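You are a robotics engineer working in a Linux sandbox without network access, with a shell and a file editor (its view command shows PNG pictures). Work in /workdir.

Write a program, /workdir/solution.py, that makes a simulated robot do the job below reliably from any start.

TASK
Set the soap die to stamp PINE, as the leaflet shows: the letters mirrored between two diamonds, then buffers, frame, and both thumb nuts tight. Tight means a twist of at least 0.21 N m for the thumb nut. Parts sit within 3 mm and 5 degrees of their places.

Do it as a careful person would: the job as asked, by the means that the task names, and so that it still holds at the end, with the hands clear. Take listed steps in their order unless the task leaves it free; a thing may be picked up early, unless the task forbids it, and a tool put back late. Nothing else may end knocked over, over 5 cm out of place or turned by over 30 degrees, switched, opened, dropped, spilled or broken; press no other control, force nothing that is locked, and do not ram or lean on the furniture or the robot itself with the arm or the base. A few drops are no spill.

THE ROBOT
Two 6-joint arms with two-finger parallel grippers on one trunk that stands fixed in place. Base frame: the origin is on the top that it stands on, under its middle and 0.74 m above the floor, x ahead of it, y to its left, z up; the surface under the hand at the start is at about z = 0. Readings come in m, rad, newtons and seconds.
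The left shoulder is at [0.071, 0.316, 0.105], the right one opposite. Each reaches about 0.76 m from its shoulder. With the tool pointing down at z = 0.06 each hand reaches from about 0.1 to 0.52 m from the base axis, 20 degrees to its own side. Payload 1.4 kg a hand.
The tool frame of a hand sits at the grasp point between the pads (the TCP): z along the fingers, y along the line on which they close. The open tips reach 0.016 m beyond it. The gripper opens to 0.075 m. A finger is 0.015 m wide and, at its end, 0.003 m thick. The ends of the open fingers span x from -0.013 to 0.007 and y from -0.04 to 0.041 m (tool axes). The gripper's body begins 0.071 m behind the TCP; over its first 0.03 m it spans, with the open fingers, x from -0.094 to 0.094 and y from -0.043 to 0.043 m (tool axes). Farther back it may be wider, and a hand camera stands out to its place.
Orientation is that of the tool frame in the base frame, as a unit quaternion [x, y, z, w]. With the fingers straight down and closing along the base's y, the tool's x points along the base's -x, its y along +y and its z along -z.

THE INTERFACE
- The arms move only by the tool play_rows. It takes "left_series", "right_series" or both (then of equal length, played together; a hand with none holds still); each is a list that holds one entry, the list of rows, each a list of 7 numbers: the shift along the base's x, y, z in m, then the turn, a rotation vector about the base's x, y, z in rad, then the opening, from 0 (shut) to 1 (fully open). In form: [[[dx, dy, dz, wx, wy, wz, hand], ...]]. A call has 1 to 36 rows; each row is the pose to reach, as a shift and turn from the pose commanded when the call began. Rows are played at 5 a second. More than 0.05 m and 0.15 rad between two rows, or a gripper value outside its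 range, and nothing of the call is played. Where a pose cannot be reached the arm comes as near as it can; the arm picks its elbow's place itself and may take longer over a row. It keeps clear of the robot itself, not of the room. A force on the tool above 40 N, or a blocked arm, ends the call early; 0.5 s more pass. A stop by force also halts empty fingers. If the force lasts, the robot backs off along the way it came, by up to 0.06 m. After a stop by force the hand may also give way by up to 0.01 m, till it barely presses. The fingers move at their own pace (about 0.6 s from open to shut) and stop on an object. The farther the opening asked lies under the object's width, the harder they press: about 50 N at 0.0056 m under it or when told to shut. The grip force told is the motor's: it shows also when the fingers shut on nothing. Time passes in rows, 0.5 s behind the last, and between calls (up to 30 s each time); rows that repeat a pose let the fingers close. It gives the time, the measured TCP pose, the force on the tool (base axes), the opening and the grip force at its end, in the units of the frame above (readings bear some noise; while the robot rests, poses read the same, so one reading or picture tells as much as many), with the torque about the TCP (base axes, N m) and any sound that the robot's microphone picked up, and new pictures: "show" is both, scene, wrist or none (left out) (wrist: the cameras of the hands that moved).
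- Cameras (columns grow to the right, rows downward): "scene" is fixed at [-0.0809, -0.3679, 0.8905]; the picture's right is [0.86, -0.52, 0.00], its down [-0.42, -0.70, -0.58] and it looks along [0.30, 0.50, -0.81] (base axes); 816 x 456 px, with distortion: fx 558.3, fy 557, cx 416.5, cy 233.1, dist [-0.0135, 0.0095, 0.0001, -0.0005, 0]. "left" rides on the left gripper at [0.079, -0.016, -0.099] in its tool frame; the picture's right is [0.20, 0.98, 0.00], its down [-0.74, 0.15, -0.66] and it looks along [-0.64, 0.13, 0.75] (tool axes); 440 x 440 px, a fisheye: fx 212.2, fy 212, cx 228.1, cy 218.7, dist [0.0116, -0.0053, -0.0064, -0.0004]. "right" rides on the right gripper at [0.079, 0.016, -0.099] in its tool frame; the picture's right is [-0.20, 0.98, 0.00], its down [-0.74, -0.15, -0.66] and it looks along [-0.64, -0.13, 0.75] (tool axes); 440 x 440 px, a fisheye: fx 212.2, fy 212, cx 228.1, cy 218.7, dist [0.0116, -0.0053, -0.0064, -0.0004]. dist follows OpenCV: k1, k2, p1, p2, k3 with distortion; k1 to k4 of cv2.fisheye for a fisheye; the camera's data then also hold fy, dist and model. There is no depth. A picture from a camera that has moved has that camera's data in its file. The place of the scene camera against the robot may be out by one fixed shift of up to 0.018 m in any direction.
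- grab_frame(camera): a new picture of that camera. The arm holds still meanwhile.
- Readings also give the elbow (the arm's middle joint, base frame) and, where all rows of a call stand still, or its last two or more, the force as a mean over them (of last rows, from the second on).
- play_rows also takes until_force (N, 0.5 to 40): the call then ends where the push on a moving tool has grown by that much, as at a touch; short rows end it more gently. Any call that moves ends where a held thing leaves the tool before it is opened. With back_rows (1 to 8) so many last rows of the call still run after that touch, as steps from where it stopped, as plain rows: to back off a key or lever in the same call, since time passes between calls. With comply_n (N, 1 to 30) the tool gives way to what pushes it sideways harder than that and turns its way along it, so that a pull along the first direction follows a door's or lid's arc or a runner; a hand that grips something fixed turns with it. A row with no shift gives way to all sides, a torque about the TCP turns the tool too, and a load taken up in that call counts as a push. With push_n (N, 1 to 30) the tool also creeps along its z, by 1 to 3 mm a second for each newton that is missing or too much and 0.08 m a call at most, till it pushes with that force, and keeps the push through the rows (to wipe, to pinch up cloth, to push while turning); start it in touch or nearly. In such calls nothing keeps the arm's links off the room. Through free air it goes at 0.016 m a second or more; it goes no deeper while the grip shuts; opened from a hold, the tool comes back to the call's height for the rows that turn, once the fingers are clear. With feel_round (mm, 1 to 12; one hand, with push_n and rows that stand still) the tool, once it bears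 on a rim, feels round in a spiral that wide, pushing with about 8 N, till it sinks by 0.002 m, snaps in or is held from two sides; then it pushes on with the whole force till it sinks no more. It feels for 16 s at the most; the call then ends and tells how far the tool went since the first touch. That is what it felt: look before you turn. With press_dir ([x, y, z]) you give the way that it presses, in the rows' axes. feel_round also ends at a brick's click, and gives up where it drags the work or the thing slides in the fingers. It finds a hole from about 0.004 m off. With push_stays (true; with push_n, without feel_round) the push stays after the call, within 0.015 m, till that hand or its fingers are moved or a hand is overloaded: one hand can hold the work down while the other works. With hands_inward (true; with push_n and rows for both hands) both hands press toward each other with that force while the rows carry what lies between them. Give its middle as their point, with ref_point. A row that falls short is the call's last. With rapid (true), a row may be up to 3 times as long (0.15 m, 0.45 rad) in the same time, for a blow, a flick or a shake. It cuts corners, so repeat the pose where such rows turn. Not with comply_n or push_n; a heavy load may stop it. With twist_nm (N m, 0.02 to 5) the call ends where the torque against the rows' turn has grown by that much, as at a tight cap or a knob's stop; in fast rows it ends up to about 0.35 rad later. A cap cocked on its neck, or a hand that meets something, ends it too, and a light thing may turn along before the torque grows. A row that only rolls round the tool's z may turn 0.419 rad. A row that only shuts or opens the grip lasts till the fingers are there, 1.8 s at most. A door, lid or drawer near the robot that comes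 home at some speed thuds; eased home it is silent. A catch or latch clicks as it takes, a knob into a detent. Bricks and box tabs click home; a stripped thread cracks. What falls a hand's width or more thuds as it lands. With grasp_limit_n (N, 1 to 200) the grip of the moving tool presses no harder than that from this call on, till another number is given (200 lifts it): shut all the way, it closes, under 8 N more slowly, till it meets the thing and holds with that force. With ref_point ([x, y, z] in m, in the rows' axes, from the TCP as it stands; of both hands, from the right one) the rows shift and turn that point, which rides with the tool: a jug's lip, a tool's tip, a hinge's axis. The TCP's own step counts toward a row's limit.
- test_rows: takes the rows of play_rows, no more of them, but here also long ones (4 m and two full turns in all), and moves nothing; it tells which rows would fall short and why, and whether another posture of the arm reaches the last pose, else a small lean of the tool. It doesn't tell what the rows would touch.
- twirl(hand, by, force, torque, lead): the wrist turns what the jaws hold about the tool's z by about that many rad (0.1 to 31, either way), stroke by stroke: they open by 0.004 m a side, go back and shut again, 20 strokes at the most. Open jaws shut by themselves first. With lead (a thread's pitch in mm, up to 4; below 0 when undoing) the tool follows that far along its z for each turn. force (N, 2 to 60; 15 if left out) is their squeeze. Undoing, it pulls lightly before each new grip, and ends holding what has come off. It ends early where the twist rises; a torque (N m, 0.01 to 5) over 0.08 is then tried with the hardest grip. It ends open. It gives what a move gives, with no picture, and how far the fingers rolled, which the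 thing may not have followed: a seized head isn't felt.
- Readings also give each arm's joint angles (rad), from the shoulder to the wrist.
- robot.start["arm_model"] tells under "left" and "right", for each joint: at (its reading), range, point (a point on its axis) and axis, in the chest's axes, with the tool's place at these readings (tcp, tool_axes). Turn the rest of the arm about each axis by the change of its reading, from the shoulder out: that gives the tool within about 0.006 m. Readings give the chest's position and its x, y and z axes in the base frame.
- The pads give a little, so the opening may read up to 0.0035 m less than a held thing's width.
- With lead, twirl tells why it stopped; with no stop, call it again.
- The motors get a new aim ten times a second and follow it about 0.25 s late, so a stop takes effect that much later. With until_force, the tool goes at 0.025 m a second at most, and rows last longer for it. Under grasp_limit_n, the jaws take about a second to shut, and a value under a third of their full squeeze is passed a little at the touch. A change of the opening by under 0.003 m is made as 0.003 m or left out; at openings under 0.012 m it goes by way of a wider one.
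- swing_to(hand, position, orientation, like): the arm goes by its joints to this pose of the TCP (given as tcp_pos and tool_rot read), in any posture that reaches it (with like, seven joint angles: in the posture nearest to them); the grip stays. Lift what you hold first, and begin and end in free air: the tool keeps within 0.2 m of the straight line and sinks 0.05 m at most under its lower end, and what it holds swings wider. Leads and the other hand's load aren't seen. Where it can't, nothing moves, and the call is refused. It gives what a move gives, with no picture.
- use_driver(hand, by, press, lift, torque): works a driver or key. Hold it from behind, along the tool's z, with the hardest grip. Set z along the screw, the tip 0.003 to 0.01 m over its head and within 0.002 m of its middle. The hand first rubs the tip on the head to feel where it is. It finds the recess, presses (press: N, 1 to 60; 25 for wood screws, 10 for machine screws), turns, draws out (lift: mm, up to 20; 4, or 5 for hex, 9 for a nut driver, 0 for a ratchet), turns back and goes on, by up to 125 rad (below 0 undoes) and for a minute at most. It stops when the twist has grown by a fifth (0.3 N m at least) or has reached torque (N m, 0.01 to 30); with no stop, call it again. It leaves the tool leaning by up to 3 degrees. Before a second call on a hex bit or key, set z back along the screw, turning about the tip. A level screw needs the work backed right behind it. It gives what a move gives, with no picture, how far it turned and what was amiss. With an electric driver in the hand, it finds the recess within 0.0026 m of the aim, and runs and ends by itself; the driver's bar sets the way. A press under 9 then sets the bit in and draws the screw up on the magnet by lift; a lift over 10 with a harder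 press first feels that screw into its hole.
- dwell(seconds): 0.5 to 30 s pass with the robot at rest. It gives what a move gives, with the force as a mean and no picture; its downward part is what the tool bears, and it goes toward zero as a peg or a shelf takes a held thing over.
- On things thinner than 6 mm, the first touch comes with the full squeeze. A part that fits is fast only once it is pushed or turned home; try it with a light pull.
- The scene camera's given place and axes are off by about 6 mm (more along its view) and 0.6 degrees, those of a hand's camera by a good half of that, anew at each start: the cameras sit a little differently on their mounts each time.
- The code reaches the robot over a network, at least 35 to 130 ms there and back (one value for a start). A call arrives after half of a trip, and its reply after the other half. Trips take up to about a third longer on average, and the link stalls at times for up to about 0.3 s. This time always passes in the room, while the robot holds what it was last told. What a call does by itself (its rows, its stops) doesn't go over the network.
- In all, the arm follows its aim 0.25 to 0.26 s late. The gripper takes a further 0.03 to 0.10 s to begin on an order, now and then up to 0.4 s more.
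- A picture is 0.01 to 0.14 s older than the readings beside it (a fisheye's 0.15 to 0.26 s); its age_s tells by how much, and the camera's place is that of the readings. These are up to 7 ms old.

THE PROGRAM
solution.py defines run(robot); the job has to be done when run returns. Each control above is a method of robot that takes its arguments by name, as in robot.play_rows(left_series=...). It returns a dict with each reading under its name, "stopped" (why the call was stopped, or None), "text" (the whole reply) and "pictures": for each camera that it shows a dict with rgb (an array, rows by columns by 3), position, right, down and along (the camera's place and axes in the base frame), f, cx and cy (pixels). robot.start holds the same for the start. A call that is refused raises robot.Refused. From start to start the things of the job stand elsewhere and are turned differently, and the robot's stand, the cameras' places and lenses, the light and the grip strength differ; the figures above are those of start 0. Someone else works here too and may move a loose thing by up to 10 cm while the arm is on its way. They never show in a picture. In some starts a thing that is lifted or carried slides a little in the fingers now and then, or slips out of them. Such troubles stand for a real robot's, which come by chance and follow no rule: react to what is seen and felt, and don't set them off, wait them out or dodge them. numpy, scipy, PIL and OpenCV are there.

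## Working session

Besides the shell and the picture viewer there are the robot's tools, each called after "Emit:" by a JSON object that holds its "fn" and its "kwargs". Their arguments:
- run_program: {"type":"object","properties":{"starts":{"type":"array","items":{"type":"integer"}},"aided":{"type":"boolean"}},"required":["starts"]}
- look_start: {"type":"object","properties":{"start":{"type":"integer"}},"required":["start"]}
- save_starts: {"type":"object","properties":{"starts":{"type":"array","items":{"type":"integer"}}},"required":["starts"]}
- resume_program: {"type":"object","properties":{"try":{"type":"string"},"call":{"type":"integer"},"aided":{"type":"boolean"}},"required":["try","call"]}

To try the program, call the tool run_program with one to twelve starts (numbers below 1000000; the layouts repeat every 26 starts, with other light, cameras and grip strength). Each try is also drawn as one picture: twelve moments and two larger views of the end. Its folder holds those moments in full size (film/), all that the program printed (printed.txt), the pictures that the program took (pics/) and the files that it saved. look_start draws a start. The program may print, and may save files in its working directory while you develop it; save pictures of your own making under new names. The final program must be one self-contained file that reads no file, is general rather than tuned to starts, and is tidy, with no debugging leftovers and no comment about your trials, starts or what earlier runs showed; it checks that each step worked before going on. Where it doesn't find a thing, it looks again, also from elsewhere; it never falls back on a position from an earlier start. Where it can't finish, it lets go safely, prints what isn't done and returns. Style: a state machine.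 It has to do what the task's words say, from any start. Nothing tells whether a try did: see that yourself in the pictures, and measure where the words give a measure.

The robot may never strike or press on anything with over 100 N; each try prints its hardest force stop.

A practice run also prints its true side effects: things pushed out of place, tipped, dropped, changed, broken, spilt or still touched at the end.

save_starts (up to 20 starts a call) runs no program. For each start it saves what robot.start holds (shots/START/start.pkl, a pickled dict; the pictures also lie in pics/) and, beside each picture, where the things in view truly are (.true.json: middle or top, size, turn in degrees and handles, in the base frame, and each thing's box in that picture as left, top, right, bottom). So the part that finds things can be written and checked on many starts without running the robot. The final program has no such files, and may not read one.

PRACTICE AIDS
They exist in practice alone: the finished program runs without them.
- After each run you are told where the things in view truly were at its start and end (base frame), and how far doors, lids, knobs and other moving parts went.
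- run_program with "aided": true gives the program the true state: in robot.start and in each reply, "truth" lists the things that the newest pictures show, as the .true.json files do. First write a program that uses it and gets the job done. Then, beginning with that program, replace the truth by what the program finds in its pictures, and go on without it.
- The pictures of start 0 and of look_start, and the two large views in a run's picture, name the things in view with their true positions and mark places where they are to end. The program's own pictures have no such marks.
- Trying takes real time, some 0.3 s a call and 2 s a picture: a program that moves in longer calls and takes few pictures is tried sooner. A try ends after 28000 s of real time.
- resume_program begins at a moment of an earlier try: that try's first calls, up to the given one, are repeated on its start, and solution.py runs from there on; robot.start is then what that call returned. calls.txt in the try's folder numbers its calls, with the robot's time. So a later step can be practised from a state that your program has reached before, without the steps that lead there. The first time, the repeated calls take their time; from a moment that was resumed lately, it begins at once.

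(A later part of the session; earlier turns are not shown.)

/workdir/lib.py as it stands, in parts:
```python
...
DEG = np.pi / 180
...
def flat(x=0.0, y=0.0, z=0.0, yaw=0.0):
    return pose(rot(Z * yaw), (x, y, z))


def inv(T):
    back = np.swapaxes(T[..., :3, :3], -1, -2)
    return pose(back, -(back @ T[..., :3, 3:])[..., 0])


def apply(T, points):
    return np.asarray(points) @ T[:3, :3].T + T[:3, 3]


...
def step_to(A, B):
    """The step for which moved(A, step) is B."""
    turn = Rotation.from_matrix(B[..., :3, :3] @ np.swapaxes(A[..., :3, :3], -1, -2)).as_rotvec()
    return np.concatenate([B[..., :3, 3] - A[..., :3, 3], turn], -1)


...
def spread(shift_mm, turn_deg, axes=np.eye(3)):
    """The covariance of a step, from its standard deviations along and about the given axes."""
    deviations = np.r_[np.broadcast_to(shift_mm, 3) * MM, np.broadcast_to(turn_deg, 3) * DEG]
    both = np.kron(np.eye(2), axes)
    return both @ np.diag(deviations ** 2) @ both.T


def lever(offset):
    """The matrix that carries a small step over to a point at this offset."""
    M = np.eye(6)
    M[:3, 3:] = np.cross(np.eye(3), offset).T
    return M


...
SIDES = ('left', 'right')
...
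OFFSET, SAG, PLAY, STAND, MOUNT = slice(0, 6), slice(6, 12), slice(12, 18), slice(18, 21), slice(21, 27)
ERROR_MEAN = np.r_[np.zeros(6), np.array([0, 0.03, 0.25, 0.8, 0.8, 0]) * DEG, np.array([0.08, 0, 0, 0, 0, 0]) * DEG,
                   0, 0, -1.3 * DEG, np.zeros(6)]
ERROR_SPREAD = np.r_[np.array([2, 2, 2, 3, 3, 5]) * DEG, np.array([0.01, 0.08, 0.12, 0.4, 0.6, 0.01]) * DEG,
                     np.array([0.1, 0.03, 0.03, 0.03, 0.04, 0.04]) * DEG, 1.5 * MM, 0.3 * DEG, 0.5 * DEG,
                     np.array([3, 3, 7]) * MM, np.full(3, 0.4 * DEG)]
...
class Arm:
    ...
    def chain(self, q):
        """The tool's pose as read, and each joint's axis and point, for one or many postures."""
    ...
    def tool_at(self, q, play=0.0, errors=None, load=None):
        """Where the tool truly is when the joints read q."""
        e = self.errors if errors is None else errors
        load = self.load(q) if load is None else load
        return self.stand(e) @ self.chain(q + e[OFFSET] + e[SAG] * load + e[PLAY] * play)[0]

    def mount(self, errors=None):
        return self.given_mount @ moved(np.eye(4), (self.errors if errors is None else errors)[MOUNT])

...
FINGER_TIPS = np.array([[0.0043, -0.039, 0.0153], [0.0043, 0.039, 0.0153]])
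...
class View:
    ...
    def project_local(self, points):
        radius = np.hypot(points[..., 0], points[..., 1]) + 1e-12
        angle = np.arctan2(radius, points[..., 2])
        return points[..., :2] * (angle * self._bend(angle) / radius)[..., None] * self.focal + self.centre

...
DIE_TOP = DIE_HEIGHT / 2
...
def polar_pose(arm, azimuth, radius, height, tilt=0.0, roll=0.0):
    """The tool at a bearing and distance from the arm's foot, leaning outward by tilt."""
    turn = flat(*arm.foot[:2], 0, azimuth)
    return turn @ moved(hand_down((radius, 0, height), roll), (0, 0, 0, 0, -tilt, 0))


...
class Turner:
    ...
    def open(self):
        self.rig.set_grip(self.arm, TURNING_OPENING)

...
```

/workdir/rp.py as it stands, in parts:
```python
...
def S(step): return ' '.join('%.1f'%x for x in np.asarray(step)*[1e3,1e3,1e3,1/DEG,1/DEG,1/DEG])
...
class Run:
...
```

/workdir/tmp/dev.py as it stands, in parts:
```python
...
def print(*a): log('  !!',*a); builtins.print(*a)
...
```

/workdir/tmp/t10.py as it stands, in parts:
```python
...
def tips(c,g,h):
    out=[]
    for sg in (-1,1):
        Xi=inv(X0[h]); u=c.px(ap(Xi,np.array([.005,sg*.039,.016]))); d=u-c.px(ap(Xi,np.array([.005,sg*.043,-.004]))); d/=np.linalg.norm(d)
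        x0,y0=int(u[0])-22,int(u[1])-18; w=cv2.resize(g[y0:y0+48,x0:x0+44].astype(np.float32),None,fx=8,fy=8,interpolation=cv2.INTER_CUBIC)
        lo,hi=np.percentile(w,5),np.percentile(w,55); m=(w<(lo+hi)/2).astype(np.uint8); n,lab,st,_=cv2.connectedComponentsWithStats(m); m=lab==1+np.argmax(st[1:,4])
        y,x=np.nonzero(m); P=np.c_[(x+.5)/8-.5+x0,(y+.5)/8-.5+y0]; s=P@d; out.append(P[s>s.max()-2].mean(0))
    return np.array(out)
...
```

```bash
cd /workdir && cat > tmp/gt2.py <<'EOF'
import sys,pickle,glob
from rp import *
from scipy.optimize import least_squares
np.set_printoptions(precision=1,linewidth=220,suppress=True)
def load():
    sets=[]
    for f in sorted(glob.glob('tmp/gt_0*.pkl')):
        O=pickle.load(open(f,'rb')); name=O[0]['run']; r=Run(name)
        if name.endswith('start1'):
            for o in O:
                if o['kind']=='die': o['T']=flat(.22,-.3,DIE_TOP,-90*DEG)
        for a in r.j.rig.arms:
            S_=[o for o in O if o['side']==a.side]
            # thin out repeated poses
            keep=[]
            for o in S_:
                if all(k['kind']!=o['kind'] or np.abs(k['q']-o['q']).max()>2*DEG for k in keep): keep.append(o)
            v,px=r.j.scene.calibration.tips[a]
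            v.raw=v.raw[:1]
            d=dict(name=name,arm=a,obs=keep,tipview=v,tips=px,online=a.errors.copy())
            for k in('q','play','load','seen','T'): d[k]=np.array([o[k] for o in keep])
            W=[]
            for o in keep:
                tool=a.tool_at(o['q']); L=lever(o['T'][:3,3]-tool[:3,3])
                N=np.linalg.inv(o['info']+np.linalg.inv(spread(40,12)))+L@spread(.3,.12)@L.T+spread((o['sig'][0],o['sig'][0],.01),(.01,.01,o['sig'][1]))
                W.append(np.linalg.inv(np.linalg.cholesky(N)))
            d['W']=np.array(W); sets.append(d)
        del r
    return sets
if __name__=='__main__':
    pickle.dump(load(),open('tmp/gtsets.pkl','wb'))
EOF
./py tmp/gt2.py && cat > tmp/gt3.py <<'EOF'
import pickle,sys
from rp import *
from scipy.optimize import least_squares
np.set_printoptions(precision=1,linewidth=220,suppress=True)
sets=pickle.load(open('tmp/gtsets.pkl','rb'))
def steps(d,e):
    a=d['arm']; return step_to(a.tool_at(d['q'],d['play'],e,d['load'])@a.mount(e)@d['seen'],d['T'])
def solve(d,SP,MEAN=ERROR_MEAN,steps=steps):
    a=d['arm']; x=np.zeros(len(SP)); w=np.ones(len(d['q']))
    def res(x,w):
        e=MEAN+x*SP
        m=(d['W']@steps(d,e)[...,None])[...,0]*w[:,None]
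        t=(d['tipview'].project_local(apply(inv(a.mount(e)),FINGER_TIPS))-d['tips']).ravel()/.5
        return np.r_[m.ravel(),t,x]
    for it in range(4):
        s=least_squares(res,x,args=(w,),method='lm',max_nfev=3*len(SP)); x=s.x
        chi=((d['W']@steps(d,MEAN+x*SP)[...,None])**2).mean((1,2)); w=1/np.sqrt(1+chi/3)
    return MEAN+x*SP,np.sqrt(chi),np.sqrt(np.diag(np.linalg.inv(s.jac.T@s.jac)))*SP
if __name__=='__main__':
  SP=ERROR_SPREAD*2
  for d in sets:
    e,chi,sd=solve(d,SP); d['e']=e
    print(d['name'][4:].ljust(8),d['arm'].side[0],len(chi),'chi %.2f %.2f'%(np.median(chi),np.percentile(chi,90)),'off',e[OFFSET]/DEG,'sag',(e[SAG]/DEG)[1:5].round(2).tolist(),'stand',e[STAND]*[1e3,1/DEG,1/DEG],'m',S(e[MOUNT]))
  print('sd',sd[OFFSET]/DEG,(sd[SAG]/DEG).round(2).tolist(),sd[STAND]*[1e3,1/DEG,1/DEG])
  print('load',d['load'].mean(0),d['load'].std(0))
EOF
./py tmp/gt3.py
```

```text
start1   l 10 chi 0.55 1.24 off [-0.5 -0.  -0.1 -0.5 -1.3 -1. ] sag [0.09, 0.09, 0.66, 0.64] stand [ 0.6  0.  -0.8] m -0.7 -2.1 -5.1 -0.2 0.2 -0.3
start1   r 80 chi 2.05 6.23 off [ 1.8 -1.6  0.8 -2.5  1.7  1.3] sag [0.1, 0.2, 2.93, -2.5] stand [ 7.1 -0.5  0.4] m -1.2 -3.2 5.7 -1.5 0.2 -0.8
start19  l 83 chi 2.12 4.43 off [ 1.4  1.3  0.7  0.4  2.  -1.2] sag [0.03, -0.24, 2.94, -3.11] stand [-1.2 -0.1 -1.6] m -2.2 3.0 4.0 -0.8 1.2 -0.9
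start19  r 11 chi 2.02 3.78 off [ 1.7 -5.1  3.1 -5.4 -0.1 -2.1] sag [0.25, 0.33, 0.61, 1.43] stand [0.5 0.6 0.2] m 5.3 2.0 -5.2 -0.3 0.2 0.0
start23  l 30 chi 1.00 1.42 off [-0.5  3.2 -0.   0.8  0.6 -2.3] sag [-0.05, -0.11, 0.78, 1.64] stand [ 2.7 -0.5 -1.6] m -5.5 -0.2 3.4 -0.1 0.1 -0.5
start23  r 89 chi 1.99 3.04 off [ 1.5 -2.1  2.1 -2.3  1.7 -1.3] sag [0.17, -0.09, 1.44, -2.73] stand [ 0.   0.2 -0.5] m -1.7 1.7 -5.9 -0.3 0.5 -0.5
start0   l 96 chi 2.14 4.52 off [-1.3  1.6 -1.4  1.1 -1.   7.6] sag [-0.0, -0.04, -0.26, 5.39] stand [-9.7  0.3 -1.6] m 0.9 0.8 -10.5 0.0 -0.3 0.2
start0   r 25 chi 1.49 4.78 off [ 1.2 -0.3 -0.8 -1.1  1.9 -0.6] sag [0.06, 0.31, -0.3, 0.09] stand [ 3.4  0.2 -0.1] m 1.6 1.5 5.3 0.0 -0.4 0.4
start13  l 113 chi 7.58 12.83 off [ 1.1 11.4 -2.5 -2.5  2.7  1.8] sag [-0.42, 0.85, 2.04, 2.8] stand [13.8  0.4 -5.3] m 0.5 -0.7 -12.8 -0.8 -0.5 1.0
start13  r 12 chi 0.84 1.01 off [-0.4  3.  -1.9  1.8  0.8 -1.5] sag [-0.0, 0.16, 0.16, 0.66] stand [ 1.   0.  -1.9] m -0.4 2.3 0.3 -0.2 0.0 0.5
start14  l 35 chi 1.38 3.33 off [-0.5 -0.8  2.6 -0.6 -3.2  0.2] sag [0.15, -0.6, -0.14, 2.26] stand [-6.   0.2 -1.7] m -5.3 -2.8 -1.3 -0.3 1.0 -0.0
start14  r 94 chi 3.32 6.06 off [ 1.7 -2.   1.3 -1.   1.2 -4.9] sag [0.18, -0.47, -0.3, 1.86] stand [-15.9   0.3  -0.9] m 1.5 0.8 -1.0 -0.3 -0.7 1.2
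start18  l 72 chi 0.95 1.43 off [-0.4  3.3 -0.4 -0.  -0.5 -1. ] sag [-0.09, 0.01, 0.53, 0.98] stand [ 1.1 -0.2 -2.1] m -2.3 0.1 -2.6 -0.4 0.8 -0.4
start18  r 50 chi 4.72 14.95 off [-2.7  6.8 -3.6  3.8 -2.6 -6.7] sag [-0.23, 0.11, 1.55, 0.84] stand [-3.6 -0.2 -3.1] m 3.8 0.8 2.3 -0.3 -0.1 0.2
start2   l 19 chi 1.22 2.68 off [-0.7  3.2 -2.3  1.9  1.8  0.3] sag [0.0, 0.31, 0.35, 0.55] stand [ 1.6 -1.  -1.5] m 1.3 2.7 -3.9 -0.2 -0.4 -0.4
start2   r 93 chi 2.22 4.57 off [-0.   3.3 -0.9  0.   1.3  1.2] sag [-0.09, 0.2, 0.5, 3.92] stand [ 0.4  0.1 -1.9] m -2.5 1.1 -8.3 -0.6 1.2 -0.4
start4   l 91 chi 3.32 6.03 off [ 0.8  4.7 -0.8 -2.6  0.4 -3.2] sag [-0.19, 0.59, 1.23, 4.35] stand [ 6.3 -0.  -3.1] m 0.2 -1.7 -7.5 -0.2 1.2 -0.6
start4   r 23 chi 1.19 2.52 off [ 0.   4.4 -1.9  0.7  0.2 -3.7] sag [-0.08, 0.19, 0.32, -0.23] stand [ 3.3  0.9 -2.1] m 2.0 0.3 0.6 -0.1 -0.5 0.2
start5   l 92 chi 4.80 12.97 off [ 1.5  4.7 -1.9 -0.3  0.9  1.7] sag [-0.18, 0.79, -1.0, 6.58] stand [ 9.5 -0.  -2.8] m 3.2 7.1 -4.1 0.8 -0.8 1.6
start5   r 18 chi 1.06 2.08 off [ 0.6 -1.3 -0.2 -1.7 -0.5 -3.7] sag [0.14, 0.35, -0.62, 0.4] stand [-0.8  0.2 -0.9] m -0.6 -1.8 -6.0 0.0 -0.1 0.3
start7   l 19 chi 0.85 2.31 off [-1.1  2.  -3.2  2.8  0.5  0.9] sag [0.04, 0.4, 0.31, 1.02] stand [-2.7 -0.5 -0.9] m 3.5 0.1 1.8 0.0 0.2 0.0
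start7   r 66 chi 1.38 2.90 off [-0.4  3.2 -1.4  0.9 -0.2 -0.9] sag [-0.09, 0.08, 0.94, 0.71] stand [-2.1  0.1 -2. ] m -2.0 0.6 -1.4 -0.5 -0.0 0.3
start8   l 16 chi 1.00 2.42 off [-0.9  4.  -2.4  2.   0.7 -3.6] sag [-0.02, 0.19, 0.32, -0.25] stand [-0.1 -0.8 -1.7] m -0.3 -1.2 -7.7 -0.4 0.1 -0.1
start8   r 103 chi 2.66 7.87 off [-1.9  0.7  1.2 -2.9 -2.9 -4.4] sag [0.11, 0.4, 1.85, 8.22] stand [ 2.4 -0.2 -2.5] m -0.3 3.8 -1.3 1.4 -0.2 0.4
sd [0.1 0.3 0.5 0.2 0.1 0.3] [0.02, 0.02, 0.13, 0.25, 0.62, 0.02] [0.9 0.1 0.1]
load [ 0.   5.5  4.3  0.1 -0.1  0. ] [0.  1.9 0.1 0.1 0.1 0. ]
```

```bash
cd /workdir && cat > tmp/gt4.py <<'EOF'
from gt3 import *
d=[d for d in sets if d['name'].endswith(sys.argv[1]) and d['arm'].side[0]==sys.argv[2]][0]
e,chi,sd=solve(d,ERROR_SPREAD*2)
st=steps(d,e); a=d['arm']; so=steps(d,d['online'])
for o,s,s2,c in list(zip(d['obs'],st,so,chi))[:int(sys.argv[3])]:
    print(o['call'],o['tag'][:6],o['kind'][:3],(o['q']/DEG).round().astype(int),'%.2f/%d'%(o['sup'],o['n']),'|',S(s),'| chi %.0f'%c,'| online',S(s2))
EOF
PYTHONPATH=tmp:. ./py tmp/gt4.py start13 l 75 2>&1 | tail -80; cat py
```

```text
Traceback (most recent call last):
  File "/workdir/tmp/gt4.py", line 1, in <module>
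    from gt3 import *
  File "/workdir/tmp/gt3.py", line 2, in <module>
    from rp import *
  File "/workdir/rp.py", line 2, in <module>
    import pickle,glob,re,cv2,numpy as np,lib
ModuleNotFoundError: No module named 'cv2'
#!/bin/bash
cd /workdir; OMP_NUM_THREADS=1 PYTHONPATH=/workdir:$PYTHONPATH exec python3 "$@"
```

```bash
cd /workdir && ./py tmp/gt4.py start13 l 75 2>&1 | tail -80
```

```text
0 start die [ 1 25 78 77 90  1] 0.62/443 | 1.0 1.4 4.7 -1.5 1.3 -0.1 | chi 5 | online 18.1 -5.9 -0.3 -0.4 -1.2 -1.0
0 start fra [ 1 25 78 77 90  1] 0.82/333 | -1.8 4.2 3.7 -1.4 2.9 -0.1 | chi 1 | online 11.5 -6.1 2.1 -0.4 0.4 -1.0
2 survey die [-20  -8  99  80  90   0] 0.88/371 | -1.1 -2.3 -1.8 0.2 -0.3 0.4 | chi 3 | online 17.0 -6.8 0.9 -0.0 -0.6 -1.0
2 survey tra [-20  -8  99  80  90   0] 0.98/210 | -2.2 -4.7 0.8 0.8 0.7 0.1 | chi 4 | online 22.6 -6.7 1.9 0.6 0.4 -1.3
5 survey die [10 -9 99 79 90  0] 0.86/390 | 0.7 2.5 -1.0 -2.0 -0.5 -0.1 | chi 4 | online 18.0 -4.9 0.2 -0.3 -0.8 -0.8
5 survey tra [10 -9 99 79 90  0] 0.98/121 | -1.0 -3.3 -4.0 -2.0 0.3 -0.6 | chi 3 | online 19.9 -9.3 4.9 -0.3 -0.1 -1.3
8 survey die [49 -8 98 80 89 -1] 0.90/390 | 6.1 10.3 -6.4 -3.8 1.8 -0.3 | chi 12 | online 17.6 -4.7 0.0 -0.2 -0.3 -1.2
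12 learn_ die [ 20  -3 103  76  87 -76] 0.63/471 | 0.6 -0.3 -0.7 -1.5 1.3 0.3 | chi 2 | online 18.1 -5.2 0.1 -0.1 0.6 -0.8
14 learn_ die [ 10  -3 115  65  87 -39] 0.81/300 | 7.5 -2.9 -2.0 -1.4 0.4 -0.4 | chi 9 | online 18.2 -5.7 -0.5 -0.2 -0.5 -0.9
16 learn_ die [ 18   3 101  60  87  -1] 0.89/383 | 10.8 4.5 1.3 -2.3 0.5 0.2 | chi 14 | online 18.9 -5.3 -0.0 -0.2 -0.6 -0.9
18 learn_ die [  4   3 109  65  87  43] 0.85/358 | 4.3 6.1 -0.3 -1.8 0.6 0.2 | chi 9 | online 17.8 -5.3 -0.2 -0.1 -0.2 -0.9
18 learn_ fra [  4   3 109  65  87  43] 0.80/109 | -0.9 8.2 9.0 -3.5 1.5 -0.7 | chi 5 | online 7.7 -7.1 4.5 -1.8 0.6 -1.8
18 learn_ tra [  4   3 109  65  87  43] 0.92/132 | 3.1 0.6 -5.0 -1.3 1.2 -0.2 | chi 3 | online 22.4 -8.6 2.2 0.4 0.4 -1.3
20 learn_ die [  0  -3 106  74  88  79] 0.64/472 | -2.2 4.5 -3.1 0.1 1.8 -0.2 | chi 5 | online 17.6 -5.2 -2.4 1.6 2.0 -1.2
35 tie_ar die [ 47  22  65  85  87 -32] 0.65/175 | 3.1 13.5 1.1 -2.6 2.4 0.3 | chi 11 | online 18.4 -3.7 -0.9 -0.5 -0.6 -0.7
35 tie_ar fra [ 47  22  65  85  87 -32] 0.85/259 | -0.8 15.0 5.6 -2.0 3.8 0.3 | chi 8 | online 10.1 -5.6 4.8 0.0 0.9 -0.7
38 tie_ar die [40 36 56 79 86 31] 0.75/197 | 7.8 13.7 1.1 -2.0 2.6 -0.2 | chi 11 | online 18.4 -3.3 -1.5 0.2 -0.9 -1.0
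38 tie_ar fra [40 36 56 79 86 31] 0.79/274 | 4.4 11.2 0.8 -1.2 4.8 1.0 | chi 9 | online 11.3 -8.7 0.7 0.9 1.3 0.1
41 tie_ar die [ 17  -8  98  86  87 -29] 0.84/380 | -2.9 -2.8 -3.3 -1.8 0.1 -1.2 | chi 4 | online 17.7 -5.3 -0.3 -0.2 -0.7 -0.9
44 tie_ar die [  6   4 102  72  87  30] 0.87/369 | 1.1 -0.8 -0.4 -2.0 1.0 -1.2 | chi 4 | online 18.0 -4.9 -0.2 -0.4 -0.1 -0.8
44 tie_ar fra [  6   4 102  72  87  30] 0.84/267 | -11.5 -1.4 9.0 -2.6 2.3 -1.4 | chi 4 | online 6.7 -4.4 6.3 -1.0 1.2 -1.1
44 tie_ar tra [  6   4 102  72  87  30] 0.88/166 | 6.8 -3.1 -4.7 -1.2 1.5 -1.5 | chi 6 | online 22.2 -7.7 1.3 0.4 0.4 -1.2
47 tie_ar die [-52  -3  94  85  89 -28] 0.92/304 | -0.1 -15.9 -4.6 1.7 2.0 -0.1 | chi 9 | online 15.0 -5.6 2.9 -0.2 0.2 -0.8
47 tie_ar tra [-52  -3  94  85  89 -28] 0.97/185 | 3.1 -17.1 5.7 1.7 2.1 -0.5 | chi 13 | online 21.6 -5.8 0.7 -0.2 0.3 -1.2
50 tie_ar tra [-63   8  96  72  89  31] 0.98/179 | -0.6 -10.6 7.7 1.4 2.2 0.2 | chi 9 | online 21.9 -6.1 0.4 -0.2 0.4 -1.3
66 take_s die [-53   7  94  74  88 -34] 0.94/175 | 5.8 -8.1 -1.7 1.0 2.0 0.7 | chi 5 | online 16.9 -6.3 1.8 -0.5 -0.3 -0.9
66 take_s tra [-53   7  94  74  88 -34] 0.99/189 | 2.9 -10.5 8.0 1.2 2.5 0.5 | chi 11 | online 22.4 -6.0 0.8 -0.2 0.3 -1.2
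68 take_s tra [-63   7  95  74  89  35] 0.98/184 | -1.6 -11.3 8.5 1.8 2.2 0.2 | chi 10 | online 21.7 -5.8 0.8 -0.1 0.5 -1.2
72 reach tra [-69  -9 120  64  89  21] 0.98/170 | 5.3 -8.2 5.4 2.8 2.4 0.0 | chi 10 | online 22.2 -7.0 0.9 -0.0 0.6 -1.2
72 reach blo [-69  -9 120  64  89  21] 0.74/136 | 6.1 -8.8 4.4 2.2 1.8 -0.1 | chi 8 | online 21.4 -5.5 0.8 -0.6 0.1 -1.4
74 reach tra [-69  -7 126  56  89  21] 0.96/156 | 2.6 -4.1 3.1 2.4 2.4 0.7 | chi 8 | online 22.1 -7.0 0.3 -0.1 0.5 -1.3
74 reach blo [-69  -7 126  56  89  21] 0.75/136 | 4.0 -4.9 2.7 3.0 3.1 0.7 | chi 5 | online 21.2 -5.1 0.3 0.5 1.2 -1.3
76 grasp tra [-69  -5 130  51  89  21] 0.98/118 | 5.6 -3.6 3.3 2.5 3.0 0.4 | chi 6 | online 22.6 -6.6 1.0 0.0 1.1 -1.0
76 grasp blo [-69  -5 130  51  89  21] 0.77/136 | 6.0 -3.7 1.6 2.5 3.4 0.6 | chi 7 | online 21.0 -4.5 -0.4 0.0 1.5 -0.8
79 carry tra [-69  -8 118  66  89  21] 0.98/158 | 4.2 -8.6 5.2 2.8 2.3 0.2 | chi 10 | online 22.0 -5.9 0.9 0.1 0.5 -1.1
81 aim die [ 28   2 109  65  87 -62] 0.65/382 | 4.5 -5.1 -2.5 -2.2 1.8 -1.0 | chi 8 | online 18.4 -4.3 -0.9 -0.6 0.3 -0.6
83 aim die [ 29   4 117  56  87 -62] 0.72/320 | 7.8 -7.0 -3.7 -1.8 1.7 -1.0 | chi 13 | online 18.3 -4.2 -1.1 -0.3 -0.0 -0.6
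162 carry die [ 30   4 109  65  90 -59] 0.62/376 | 6.4 -0.2 -2.1 -2.2 1.8 -0.1 | chi 8 | online 19.0 -4.6 -0.6 -0.6 0.0 -0.6
169 carry die [47 32 72 73 86  1] 0.79/110 | 9.5 4.7 1.7 -1.7 3.9 -0.8 | chi 10 | online 19.3 -4.7 -1.3 0.0 0.1 -0.8
205 check die [ 27   1 112  63  86 -63] 0.66/376 | 5.9 -5.1 -1.5 -2.0 1.8 -0.8 | chi 9 | online 18.3 -4.6 -0.3 -0.4 0.5 -0.7
209 reach tra [-57  -2 115  62  89  36] 0.98/152 | 3.8 -7.3 5.9 2.1 1.8 -0.4 | chi 7 | online 22.2 -6.1 0.7 0.1 0.6 -1.2
209 reach blo [-57  -2 115  62  89  36] 0.81/122 | 3.6 -7.3 2.4 1.8 3.1 -0.0 | chi 7 | online 20.9 -5.6 -0.6 -0.3 1.9 -0.8
211 reach tra [-57  -1 121  56  89  36] 0.98/136 | 4.7 -5.9 4.0 1.7 2.0 -0.3 | chi 6 | online 22.1 -6.6 0.1 -0.1 0.7 -1.2
211 reach blo [-57  -1 121  56  89  36] 0.80/122 | 5.0 -5.9 1.3 1.7 2.2 -0.0 | chi 7 | online 21.1 -6.2 -0.7 -0.1 0.9 -0.9
215 grasp tra [-57   1 124  51  89  36] 0.99/117 | 2.7 -1.5 4.0 1.8 1.9 0.6 | chi 3 | online 22.9 -6.5 0.5 -0.1 0.6 -1.1
215 grasp blo [-57   1 124  51  89  36] 0.80/122 | 3.3 -1.2 0.6 1.6 2.6 1.2 | chi 4 | online 21.5 -5.7 -1.1 -0.2 1.3 -0.6
218 carry tra [-57  -2 113  65  89  36] 0.98/157 | 1.8 -7.5 5.5 2.1 1.7 0.1 | chi 7 | online 22.0 -5.8 0.9 0.2 0.4 -1.1
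222 aim die [  3  -3 124  56  89  94] 0.62/298 | 3.4 9.9 -6.6 -1.0 2.3 0.8 | chi 13 | online 17.4 -4.4 -4.1 0.7 2.3 -1.0
238 check die [  4  -6 118  63  88  94] 0.66/392 | 1.0 6.4 -5.6 -0.5 1.6 -0.1 | chi 8 | online 17.4 -3.8 -4.4 1.1 2.0 -1.1
242 reach tra [-77  14  97  65  89  18] 0.99/119 | 2.9 -9.1 9.9 1.5 3.0 0.5 | chi 8 | online 22.8 -6.6 0.7 -0.3 0.5 -1.1
242 reach blo [-77  14  97  65  89  18] 0.76/150 | 1.8 -9.8 12.7 0.6 4.1 1.1 | chi 5 | online 22.7 -5.1 -1.1 -1.3 1.6 -0.5
244 reach tra [-77  15 102  58  89  17] 0.98/104 | 2.8 -6.3 8.1 1.4 3.1 0.5 | chi 8 | online 22.7 -6.7 0.1 -0.3 0.5 -1.2
244 reach blo [-77  15 102  58  89  17] 0.74/150 | 2.1 -7.4 11.9 1.2 3.5 0.6 | chi 5 | online 23.0 -5.6 -0.6 -0.4 0.8 -1.0
247 grasp blo [-77  17 105  53  89  17] 0.74/150 | 2.8 -5.3 10.8 0.9 3.8 0.8 | chi 6 | online 22.2 -4.7 -1.4 -0.7 1.2 -0.5
250 carry tra [-77  14  94  67  89  18] 0.93/122 | 1.7 -9.4 8.8 1.6 3.0 0.7 | chi 8 | online 23.0 -6.1 0.2 -0.0 0.4 -1.2
254 aim die [ -3  -4 125  56  88  87] 0.66/298 | 3.9 8.4 -6.1 -0.5 1.7 0.9 | chi 12 | online 17.9 -5.1 -3.5 0.7 1.9 -0.9
272 check die [ -3  -6 119  63  88  87] 0.62/364 | 1.2 5.4 -6.2 0.1 2.5 0.3 | chi 7 | online 17.3 -5.9 -4.9 1.4 2.9 -1.2
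276 reach tra [-62   9 103  64  89  26] 0.98/170 | -0.5 -5.5 7.5 1.3 2.0 0.7 | chi 7 | online 22.0 -6.0 0.7 -0.2 0.2 -1.2
276 reach blo [-62   9 103  64  89  26] 0.80/151 | 0.6 -6.8 7.0 0.4 2.3 0.7 | chi 4 | online 22.7 -6.9 0.2 -1.2 0.5 -1.2
278 reach tra [-63   9 110  56  89  26] 0.98/162 | 1.2 -2.8 6.8 1.3 2.1 0.7 | chi 7 | online 22.6 -5.7 0.3 -0.3 0.3 -1.3
278 reach blo [-63   9 110  56  89  26] 0.80/151 | 1.9 -3.7 5.5 0.7 3.1 0.7 | chi 3 | online 22.9 -6.3 -0.9 -0.9 1.2 -1.3
282 grasp tra [-63  11 112  52  89  25] 0.97/151 | 2.9 -1.9 6.0 1.1 2.2 0.4 | chi 6 | online 22.8 -5.8 -0.0 -0.5 0.3 -1.3
282 grasp blo [-63  11 112  52  89  25] 0.78/151 | 3.7 -2.8 4.7 1.0 2.7 0.6 | chi 5 | online 23.1 -6.4 -1.3 -0.5 0.8 -1.0
287 aim die [ -9  -5 116  66  88  82] 0.63/362 | 0.2 5.8 -9.0 0.7 6.1 0.7 | chi 8 | online 17.3 -7.0 -7.7 1.5 6.4 -1.3
289 aim die [ -8  -3 124  56  89  82] 0.63/319 | 3.0 4.5 -6.7 -0.0 2.7 0.4 | chi 9 | online 17.5 -6.5 -4.3 0.8 2.9 -1.0
311 reach tra [-47   6 107  63  89  49] 0.96/143 | 1.0 -6.5 5.6 1.0 1.2 -0.3 | chi 5 | online 21.5 -5.8 0.8 -0.2 0.1 -1.2
311 reach blo [-47   6 107  63  89  49] 0.78/110 | 2.2 -6.1 2.2 0.9 0.7 -0.3 | chi 5 | online 21.6 -6.0 -0.3 -0.3 -0.4 -1.3
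313 reach tra [-48   8 112  56  88  48] 0.97/120 | 0.1 -3.2 4.0 1.0 1.7 0.3 | chi 4 | online 22.4 -6.6 0.1 -0.1 0.6 -1.3
313 reach blo [-48   8 112  56  88  48] 0.79/110 | 1.4 -1.9 0.8 1.4 1.1 0.0 | chi 2 | online 21.9 -6.8 -0.8 0.4 0.0 -1.6
317 grasp tra [-48   9 115  52  89  48] 0.97/105 | 2.7 -2.9 3.9 1.0 1.5 -0.1 | chi 4 | online 22.2 -6.3 0.3 -0.1 0.3 -1.2
317 grasp blo [-48   9 115  52  89  48] 0.81/110 | 2.9 -1.6 -0.5 0.4 3.6 0.9 | chi 4 | online 21.1 -5.9 -1.8 -0.6 2.3 -0.2
320 carry tra [-47   6 104  65  89  48] 0.96/148 | 0.7 -7.8 5.5 1.2 1.5 -0.4 | chi 6 | online 21.2 -5.5 0.7 0.0 0.3 -1.1
322 aim die [-14  -4 116  65  89  76] 0.64/357 | -0.7 5.8 -9.5 -0.2 6.1 0.2 | chi 5 | online 16.5 -1.5 -8.1 0.1 6.4 -0.9
324 aim die [-15  -1 123  56  88  76] 0.64/305 | 2.1 6.5 -8.5 -0.1 4.4 0.3 | chi 8 | online 16.8 -3.0 -5.7 0.3 4.2 -1.1
342 reach tra [-74   3 110  63  89  16] 0.98/163 | -0.3 -5.5 6.5 2.1 2.6 1.1 | chi 9 | online 21.2 -5.7 0.2 -0.2 0.4 -1.0
```

```bash
cd /workdir && cat > tmp/gt5.py <<'EOF'
from gt3 import *
def steps2(d,e):
    a=d['arm']; G=flat(e[27],e[28],0,e[29])
    return step_to(G@a.tool_at(d['q'],d['play'],e,d['load'])@a.mount(e)@d['seen'],d['T'])
SP=np.r_[ERROR_SPREAD*2,.03,.03,3*DEG]; MEAN=np.r_[ERROR_MEAN,0,0,0]
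if __name__=='__main__':
  for d in sets:
    e,chi,sd=solve(d,SP,MEAN,steps2); d['e']=e; d['chi']=chi
    print(d['name'][4:].ljust(8),d['arm'].side[0],len(chi),'chi %.2f %.2f'%(np.median(chi),np.percentile(chi,90)),'off',e[OFFSET]/DEG,'sag',(e[SAG]/DEG)[1:5].round(2).tolist(),'stand',e[STAND]*[1e3,1/DEG,1/DEG],'m',S(e[MOUNT]),'G',e[27:]*[1e3,1e3,1/DEG])
  print('sd',sd[OFFSET]/DEG,(sd[SAG]/DEG).round(2).tolist(),sd[STAND]*[1e3,1/DEG,1/DEG])
  pickle.dump(sets,open('tmp/gtsets.pkl','wb'))
EOF
./py tmp/gt5.py
```

```text
start1   l 10 chi 0.61 1.23 off [-0.1 -1.1  0.8 -0.5 -1.3 -0.7] sag [0.12, 0.06, 0.55, 0.93] stand [-0.1  0.2 -0.7] m -0.9 -2.1 -4.8 -0.2 0.3 -0.4 G [ 3.4 -1.  -0.1]
start1   r 80 chi 0.82 1.67 off [ 0.8 -0.6  0.6 -3.   1.3 -1. ] sag [0.1, -0.09, 0.72, 1.28] stand [-1.2 -0.  -0.9] m -1.3 0.4 2.0 0.1 -0.4 0.2 G [-10.6   0.8  -0.1]
start19  l 83 chi 0.80 1.21 off [ 0.1  0.3  0.9  1.3  1.7 -1.3] sag [0.05, -0.23, 0.76, -0.21] stand [-5.5 -0.  -1.2] m -1.5 4.2 1.0 -0.4 0.7 -0.3 G [ 4.6 -2.8 -0.3]
start19  r 11 chi 0.82 2.16 off [ 0.6  0.3 -0.9 -4.1 -0.1 -2.3] sag [0.04, 0.19, 0.3, 0.79] stand [ 1.4  0.3 -0.6] m 4.7 2.2 -7.0 -0.3 0.4 -0.1 G [-16.1   0.7  -0.4]
start23  l 30 chi 0.86 1.14 off [-0.2  1.1  0.9  1.2  0.2 -1.7] sag [0.05, -0.12, 0.61, 1.68] stand [-0.  -0.3 -1.5] m -6.3 -0.5 3.6 -0.2 0.3 -0.2 G [ 5.9  0.1 -0.4]
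start23  r 89 chi 1.02 1.87 off [ 0.5  0.5  1.  -2.3  1.1 -2.2] sag [0.03, -0.17, 0.64, 0.29] stand [-2.1 -0.  -1.4] m -1.8 2.4 -8.6 -0.1 0.5 -0.7 G [-7.   1.4 -0. ]
start0   l 96 chi 0.83 2.22 off [-0.2  1.1  0.5  0.2 -1.4  7.9] sag [0.02, -0.14, 0.81, 0.72] stand [-1.8  0.2 -1.5] m -0.4 -0.0 -6.5 -0.3 0.2 -0.0 G [2.1 6.7 0.1]
start0   r 25 chi 1.09 4.86 off [ 0.5  1.1 -0.9 -0.8  2.1 -1. ] sag [-0.01, 0.11, 0.24, -0.28] stand [ 0.7 -0.  -0.7] m 0.8 0.9 4.6 -0.3 -0.2 0.7 G [-5.   3.6  0.1]
start13  l 113 chi 1.00 2.83 off [-0.2  0.7  1.1  4.   2.6  0.1] sag [0.02, -0.19, 1.18, 0.75] stand [-4.8  0.  -1. ] m 0.3 -0.0 -4.1 -0.6 -0.1 -0.2 G [16.  -1.8 -0.8]
start13  r 12 chi 0.62 0.76 off [-0.   0.4  0.1  1.4  1.  -0.8] sag [0.11, 0.17, 0.12, 0.47] stand [ 0.2  0.  -1.7] m -0.3 2.1 0.3 -0.3 -0.0 0.4 G [6.4 0.6 0.4]
start14  l 35 chi 0.96 2.79 off [-0.6  1.3  0.1 -1.6 -2.5 -0.3] sag [0.08, -0.07, 0.5, 1.34] stand [-0.8 -0.4 -2. ] m -4.4 -2.3 0.4 -0.1 0.8 -0.4 G [-5.6  0.2  0.3]
start14  r 94 chi 1.06 2.21 off [ 0.5  0.   0.8 -2.7  1.1 -5. ] sag [0.06, -0.19, 0.6, -0.27] stand [-4.3 -0.  -1.1] m 0.4 0.6 1.4 -0.4 0.1 0.6 G [-9.4  4.9 -0.2]
start18  l 72 chi 0.89 1.36 off [-0.3  1.9  0.3  0.1 -0.3 -0.8] sag [-0.02, -0.04, 0.49, 1.04] stand [-0.  -0.2 -1.8] m -2.3 0.0 -2.4 -0.4 0.8 -0.4 G [ 2.2 -0.5 -0.1]
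start18  r 50 chi 1.01 2.25 off [-0.6 -0.2  0.6  4.9 -1.6 -4.1] sag [0.05, -0.16, 0.63, 1.35] stand [-9.3 -0.2 -1. ] m 3.6 0.8 2.3 -0.3 0.0 0.2 G [17.6 -0.7  0.4]
start2   l 19 chi 0.83 1.22 off [-0.4 -0.  -0.2  2.3  1.3  1.1] sag [0.12, 0.2, 0.26, 1.05] stand [-2.1 -0.6 -1.2] m 0.3 2.2 -3.9 -0.4 -0.1 -0.2 G [ 8.8 -1.7 -0.6]
start2   r 93 chi 0.89 1.96 off [ 0.2 -0.4  1.5  1.   1.2  1. ] sag [0.1, -0.16, 0.92, 1.47] stand [-2.1  0.  -1.1] m -0.7 1.5 -3.0 -0.4 0.4 -0.1 G [ 5.9 -1.7  0.4]
start4   l 91 chi 0.91 2.74 off [-0.3  0.5  0.7  0.8  0.4 -3.7] sag [0.04, -0.03, 0.72, 0.06] stand [-1.9  0.  -1.3] m 0.9 -2.0 -2.7 -0.4 0.7 -0.5 G [ 5.9 -4.8 -0.2]
start4   r 23 chi 0.67 1.57 off [-0.   0.7 -0.7  0.9  0.3 -3.6] sag [0.04, 0.21, 0.11, 0.57] stand [-0.2  0.1 -1.1] m 1.6 0.2 -0.2 -0.2 -0.4 0.2 G [3.9 1.6 0.3]
start5   l 92 chi 0.92 3.38 off [-0.7  0.5  1.   3.5 -0.1 -2. ] sag [0.04, -0.17, 0.97, 1.25] stand [-3.4  0.1 -1. ] m 2.0 4.5 -1.0 -0.2 0.4 -0.1 G [14.6 -2.6 -0.3]
start5   r 18 chi 1.02 1.77 off [ 0.2 -0.4 -0.2 -2.  -0.4 -3.9] sag [0.09, 0.28, -0.3, 0.42] stand [ 0.1  0.2 -1.1] m -0.7 -1.8 -6.3 0.0 -0.1 0.4 G [-4.2  1.3  0. ]
start7   l 19 chi 0.64 1.15 off [-0.5 -0.1 -1.1  2.8  0.1  1.5] sag [0.11, 0.28, 0.23, 1.39] stand [-5.2 -0.5 -0.9] m 2.6 0.0 2.0 0.0 0.5 -0.1 G [ 8.5  0.5 -0.4]
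start7   r 66 chi 0.80 1.14 off [-0.1 -0.1  1.2  1.   0.1 -0.7] sag [0.09, -0.24, 1.09, 0.96] stand [-3.2 -0.  -1.2] m -1.4 1.3 0.7 -0.3 -0.3 0.5 G [5.  0.7 0.2]
start8   l 16 chi 0.72 1.23 off [-0.4  0.6 -0.1  1.9  0.7 -2.9] sag [0.11, 0.16, 0.35, 0.78] stand [-2.7 -0.7 -1.4] m -0.9 -1.0 -7.0 -0.3 0.4 -0.3 G [ 7.8 -3.2 -0.6]
start8   r 103 chi 0.90 1.86 off [-0.5 -0.4  1.3  1.3 -2.7 -2.9] sag [0.12, -0.06, 0.9, 0.8] stand [-4.1 -0.2 -1.7] m 1.0 0.2 4.1 -0.1 -0.3 -0.0 G [10.3 -2.9  0.1]
sd [2.2 0.2 0.4 0.1 0.  0.2] [0.02, 0.01, 0.09, 0.14, 0.42, 0.02] [0.6 0.1 0.1]
```

```bash
cd /workdir && cat > tmp/gt6.py <<'EOF'
from gt3 import *
def err(d,q):
    a=d['arm']; e=d['e']; G=flat(e[27],e[28],0,e[29])
    return step_to(a.chain(q)[0],G@a.tool_at(q,0,e))
good=[d for d in sets if len(d['q'])>=25]
for d in good:
    a=d['arm']; print(d['name'][4:].ljust(8),a.side[0],'q0',(d['tipview'].q/DEG).round().astype(int),'err at start',S(err(d,d['tipview'].q)))
a0={s:[d for d in good if d['arm'].side==s] for s in SIDES}
for side in SIDES:
  print(side)
  a=a0[side][0]['arm']; a.errors=a.errors*0
  for r_ in(.2,.3,.4):
    for z in (.03,.12):
      row=[]
      for az in(-60,-30,0,30,60):
        q,ok=a.solve(polar_pose(a,az*DEG,r_,z)); E=np.array([err(d,q) for d in a0[side]])*1e3
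        row.append('m%s s%s'%(E.mean(0)[:3].round().astype(int),E.std(0)[:3].round(1)))
      print(r_,z,' '.join(row))
EOF
./py tmp/gt6.py
```

```text
start1   r q0 [12 25 74 83 90 12] err at start -1.0 2.0 -0.5 -0.8 -3.6 1.7
start19  l q0 [-59   2 102  76  91 -59] err at start 0.1 -4.6 -3.7 -0.7 1.2 -1.8
start23  l q0 [ 0 25 75 80 90  1] err at start 0.2 0.7 0.3 -0.0 1.6 -1.9
start23  r q0 [-59   2 103  75  91 -58] err at start -4.8 -8.3 -3.1 -1.8 -1.1 2.6
start0   l q0 [-55   3 103  74  91 -55] err at start 2.3 -1.7 -3.4 -1.9 -1.8 8.2
start0   r q0 [ 0 26 74 82 90  1] err at start 0.0 0.2 0.2 -2.1 -1.0 1.6
start13  l q0 [ 1 25 78 77 90  1] err at start 1.1 1.5 -0.6 2.6 4.2 -0.6
start14  l q0 [ 0 25 75 81 90  1] err at start -1.5 -0.8 0.2 -2.9 -1.8 0.6
start14  r q0 [ 1 25 74 83 90  1] err at start 0.1 -0.2 -2.0 -1.2 -3.4 5.4
start18  l q0 [ 0 25 77 79 90  1] err at start 0.2 0.7 -0.1 -0.5 0.3 -0.6
start18  r q0 [ 1 25 74 82 90  1] err at start -1.2 0.2 0.4 1.5 3.9 3.8
start2   r q0 [ 0 26 74 82 90  0] err at start -0.8 -0.8 0.7 -1.2 1.1 -0.4
start4   l q0 [-59   2 102  76  91 -59] err at start 1.2 -6.2 -4.1 -1.6 0.1 -3.5
start5   l q0 [ 1 25 77 78 90  1] err at start -0.3 0.4 0.6 -0.1 3.6 -1.7
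start7   r q0 [ 0 26 74 82 90  1] err at start -0.5 0.6 0.5 -0.1 0.7 0.7
start8   r q0 [ 1 26 74 82 90  1] err at start -0.2 0.4 0.3 2.6 1.1 2.3
left
0.2 0.03 m[ 4  6 -2] s[7.3 6.7 0.9] m[ 1  3 -1] s[3.3 5.  0.9] m[0 0 0] s[0.6 1.8 0.9] m[ 1 -4 -1] s[1.7 3.  0.8] m[ 3 -7 -3] s[3.2 6.9 1. ]
0.2 0.12 m[ 3  4 -2] s[7.6 6.7 0.8] m[ 1  3 -1] s[3.5 4.9 0.9] m[0 0 0] s[0.7 1.8 0.8] m[ 0 -3 -1] s[1.7 3.2 0.8] m[ 2 -5 -3] s[3.4 7.2 1. ]
0.3 0.03 m[ 5  6 -3] s[6.8 6.4 0.7] m[ 1  4 -1] s[3.  4.4 0.6] m[0 0 0] s[0.6 1.1 0.6] m[ 1 -4 -1] s[1.7 3.3 0.8] m[ 3 -7 -4] s[3.4 7.  1.5]
0.3 0.12 m[ 3  4 -3] s[7.1 6.4 0.7] m[ 1  3 -1] s[3.2 4.3 0.6] m[0 0 0] s[0.7 1.1 0.6] m[ 0 -3 -1] s[1.7 3.5 0.8] m[ 2 -5 -4] s[3.6 7.4 1.6]
0.4 0.03 m[ 5  6 -5] s[6.4 6.  0.7] m[ 2  4 -1] s[2.9 3.8 0.3] m[0 0 0] s[0.7 0.6 0.5] m[ 1 -4 -2] s[1.8 3.6 1.2] m[ 3 -7 -6] s[3.7 7.1 2.3]
0.4 0.12 m[ 4  4 -5] s[6.7 6.  0.7] m[ 1  3 -1] s[3.1 3.8 0.4] m[0 0 0] s[0.8 0.6 0.5] m[ 0 -3 -2] s[1.8 3.9 1.2] m[ 2 -5 -6] s[3.9 7.5 2.3]
right
0.2 0.03 m[ 0  2 -3] s[7.4 9.2 1.3] m[ 0  0 -1] s[2.5 6.  1.1] m[ 0 -1 -1] s[0.6 1.2 1.1] m[ 1 -1 -1] s[1.1 5.1 1.2] m[ 2 -2 -3] s[ 3.5 10.   1.4]
0.2 0.12 m[-1  1 -3] s[7.3 9.2 1.3] m[-1  0 -1] s[2.4 6.1 1.1] m[-1 -1 -1] s[0.6 1.3 1. ] m[ 0 -1 -1] s[1.1 5.  1.1] m[ 1 -1 -3] s[3.5 9.8 1.4]
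0.3 0.03 m[ 0  2 -3] s[6.9 8.9 1.2] m[ 0  1 -1] s[2.2 5.6 0.9] m[0 0 0] s[0.6 0.6 0.8] m[ 1 -1 -1] s[1.2 5.5 0.9] m[ 2 -1 -3] s[ 3.8 10.2  1.3]
0.3 0.12 m[-1  1 -3] s[6.9 8.9 1.1] m[-1  0 -1] s[2.2 5.6 0.8] m[0 0 0] s[0.5 0.7 0.7] m[ 0  0 -1] s[1.  5.3 0.9] m[ 1  0 -3] s[ 3.8 10.   1.3]
0.4 0.03 m[ 1  2 -4] s[6.6 8.6 1.2] m[ 0  1 -1] s[2.1 5.1 0.8] m[0 0 0] s[0.5 0.4 0.6] m[ 1 -1 -1] s[1.2 5.8 0.7] m[ 2 -1 -4] s[ 4.2 10.3  1.3]
0.4 0.12 m[ 0  1 -4] s[6.5 8.6 1.2] m[ 0  1 -1] s[2.2 5.1 0.8] m[0 0 0] s[0.5 0.3 0.6] m[ 0  0 -1] s[0.9 5.6 0.7] m[ 1  0 -4] s[ 4.2 10.1  1.3]
```

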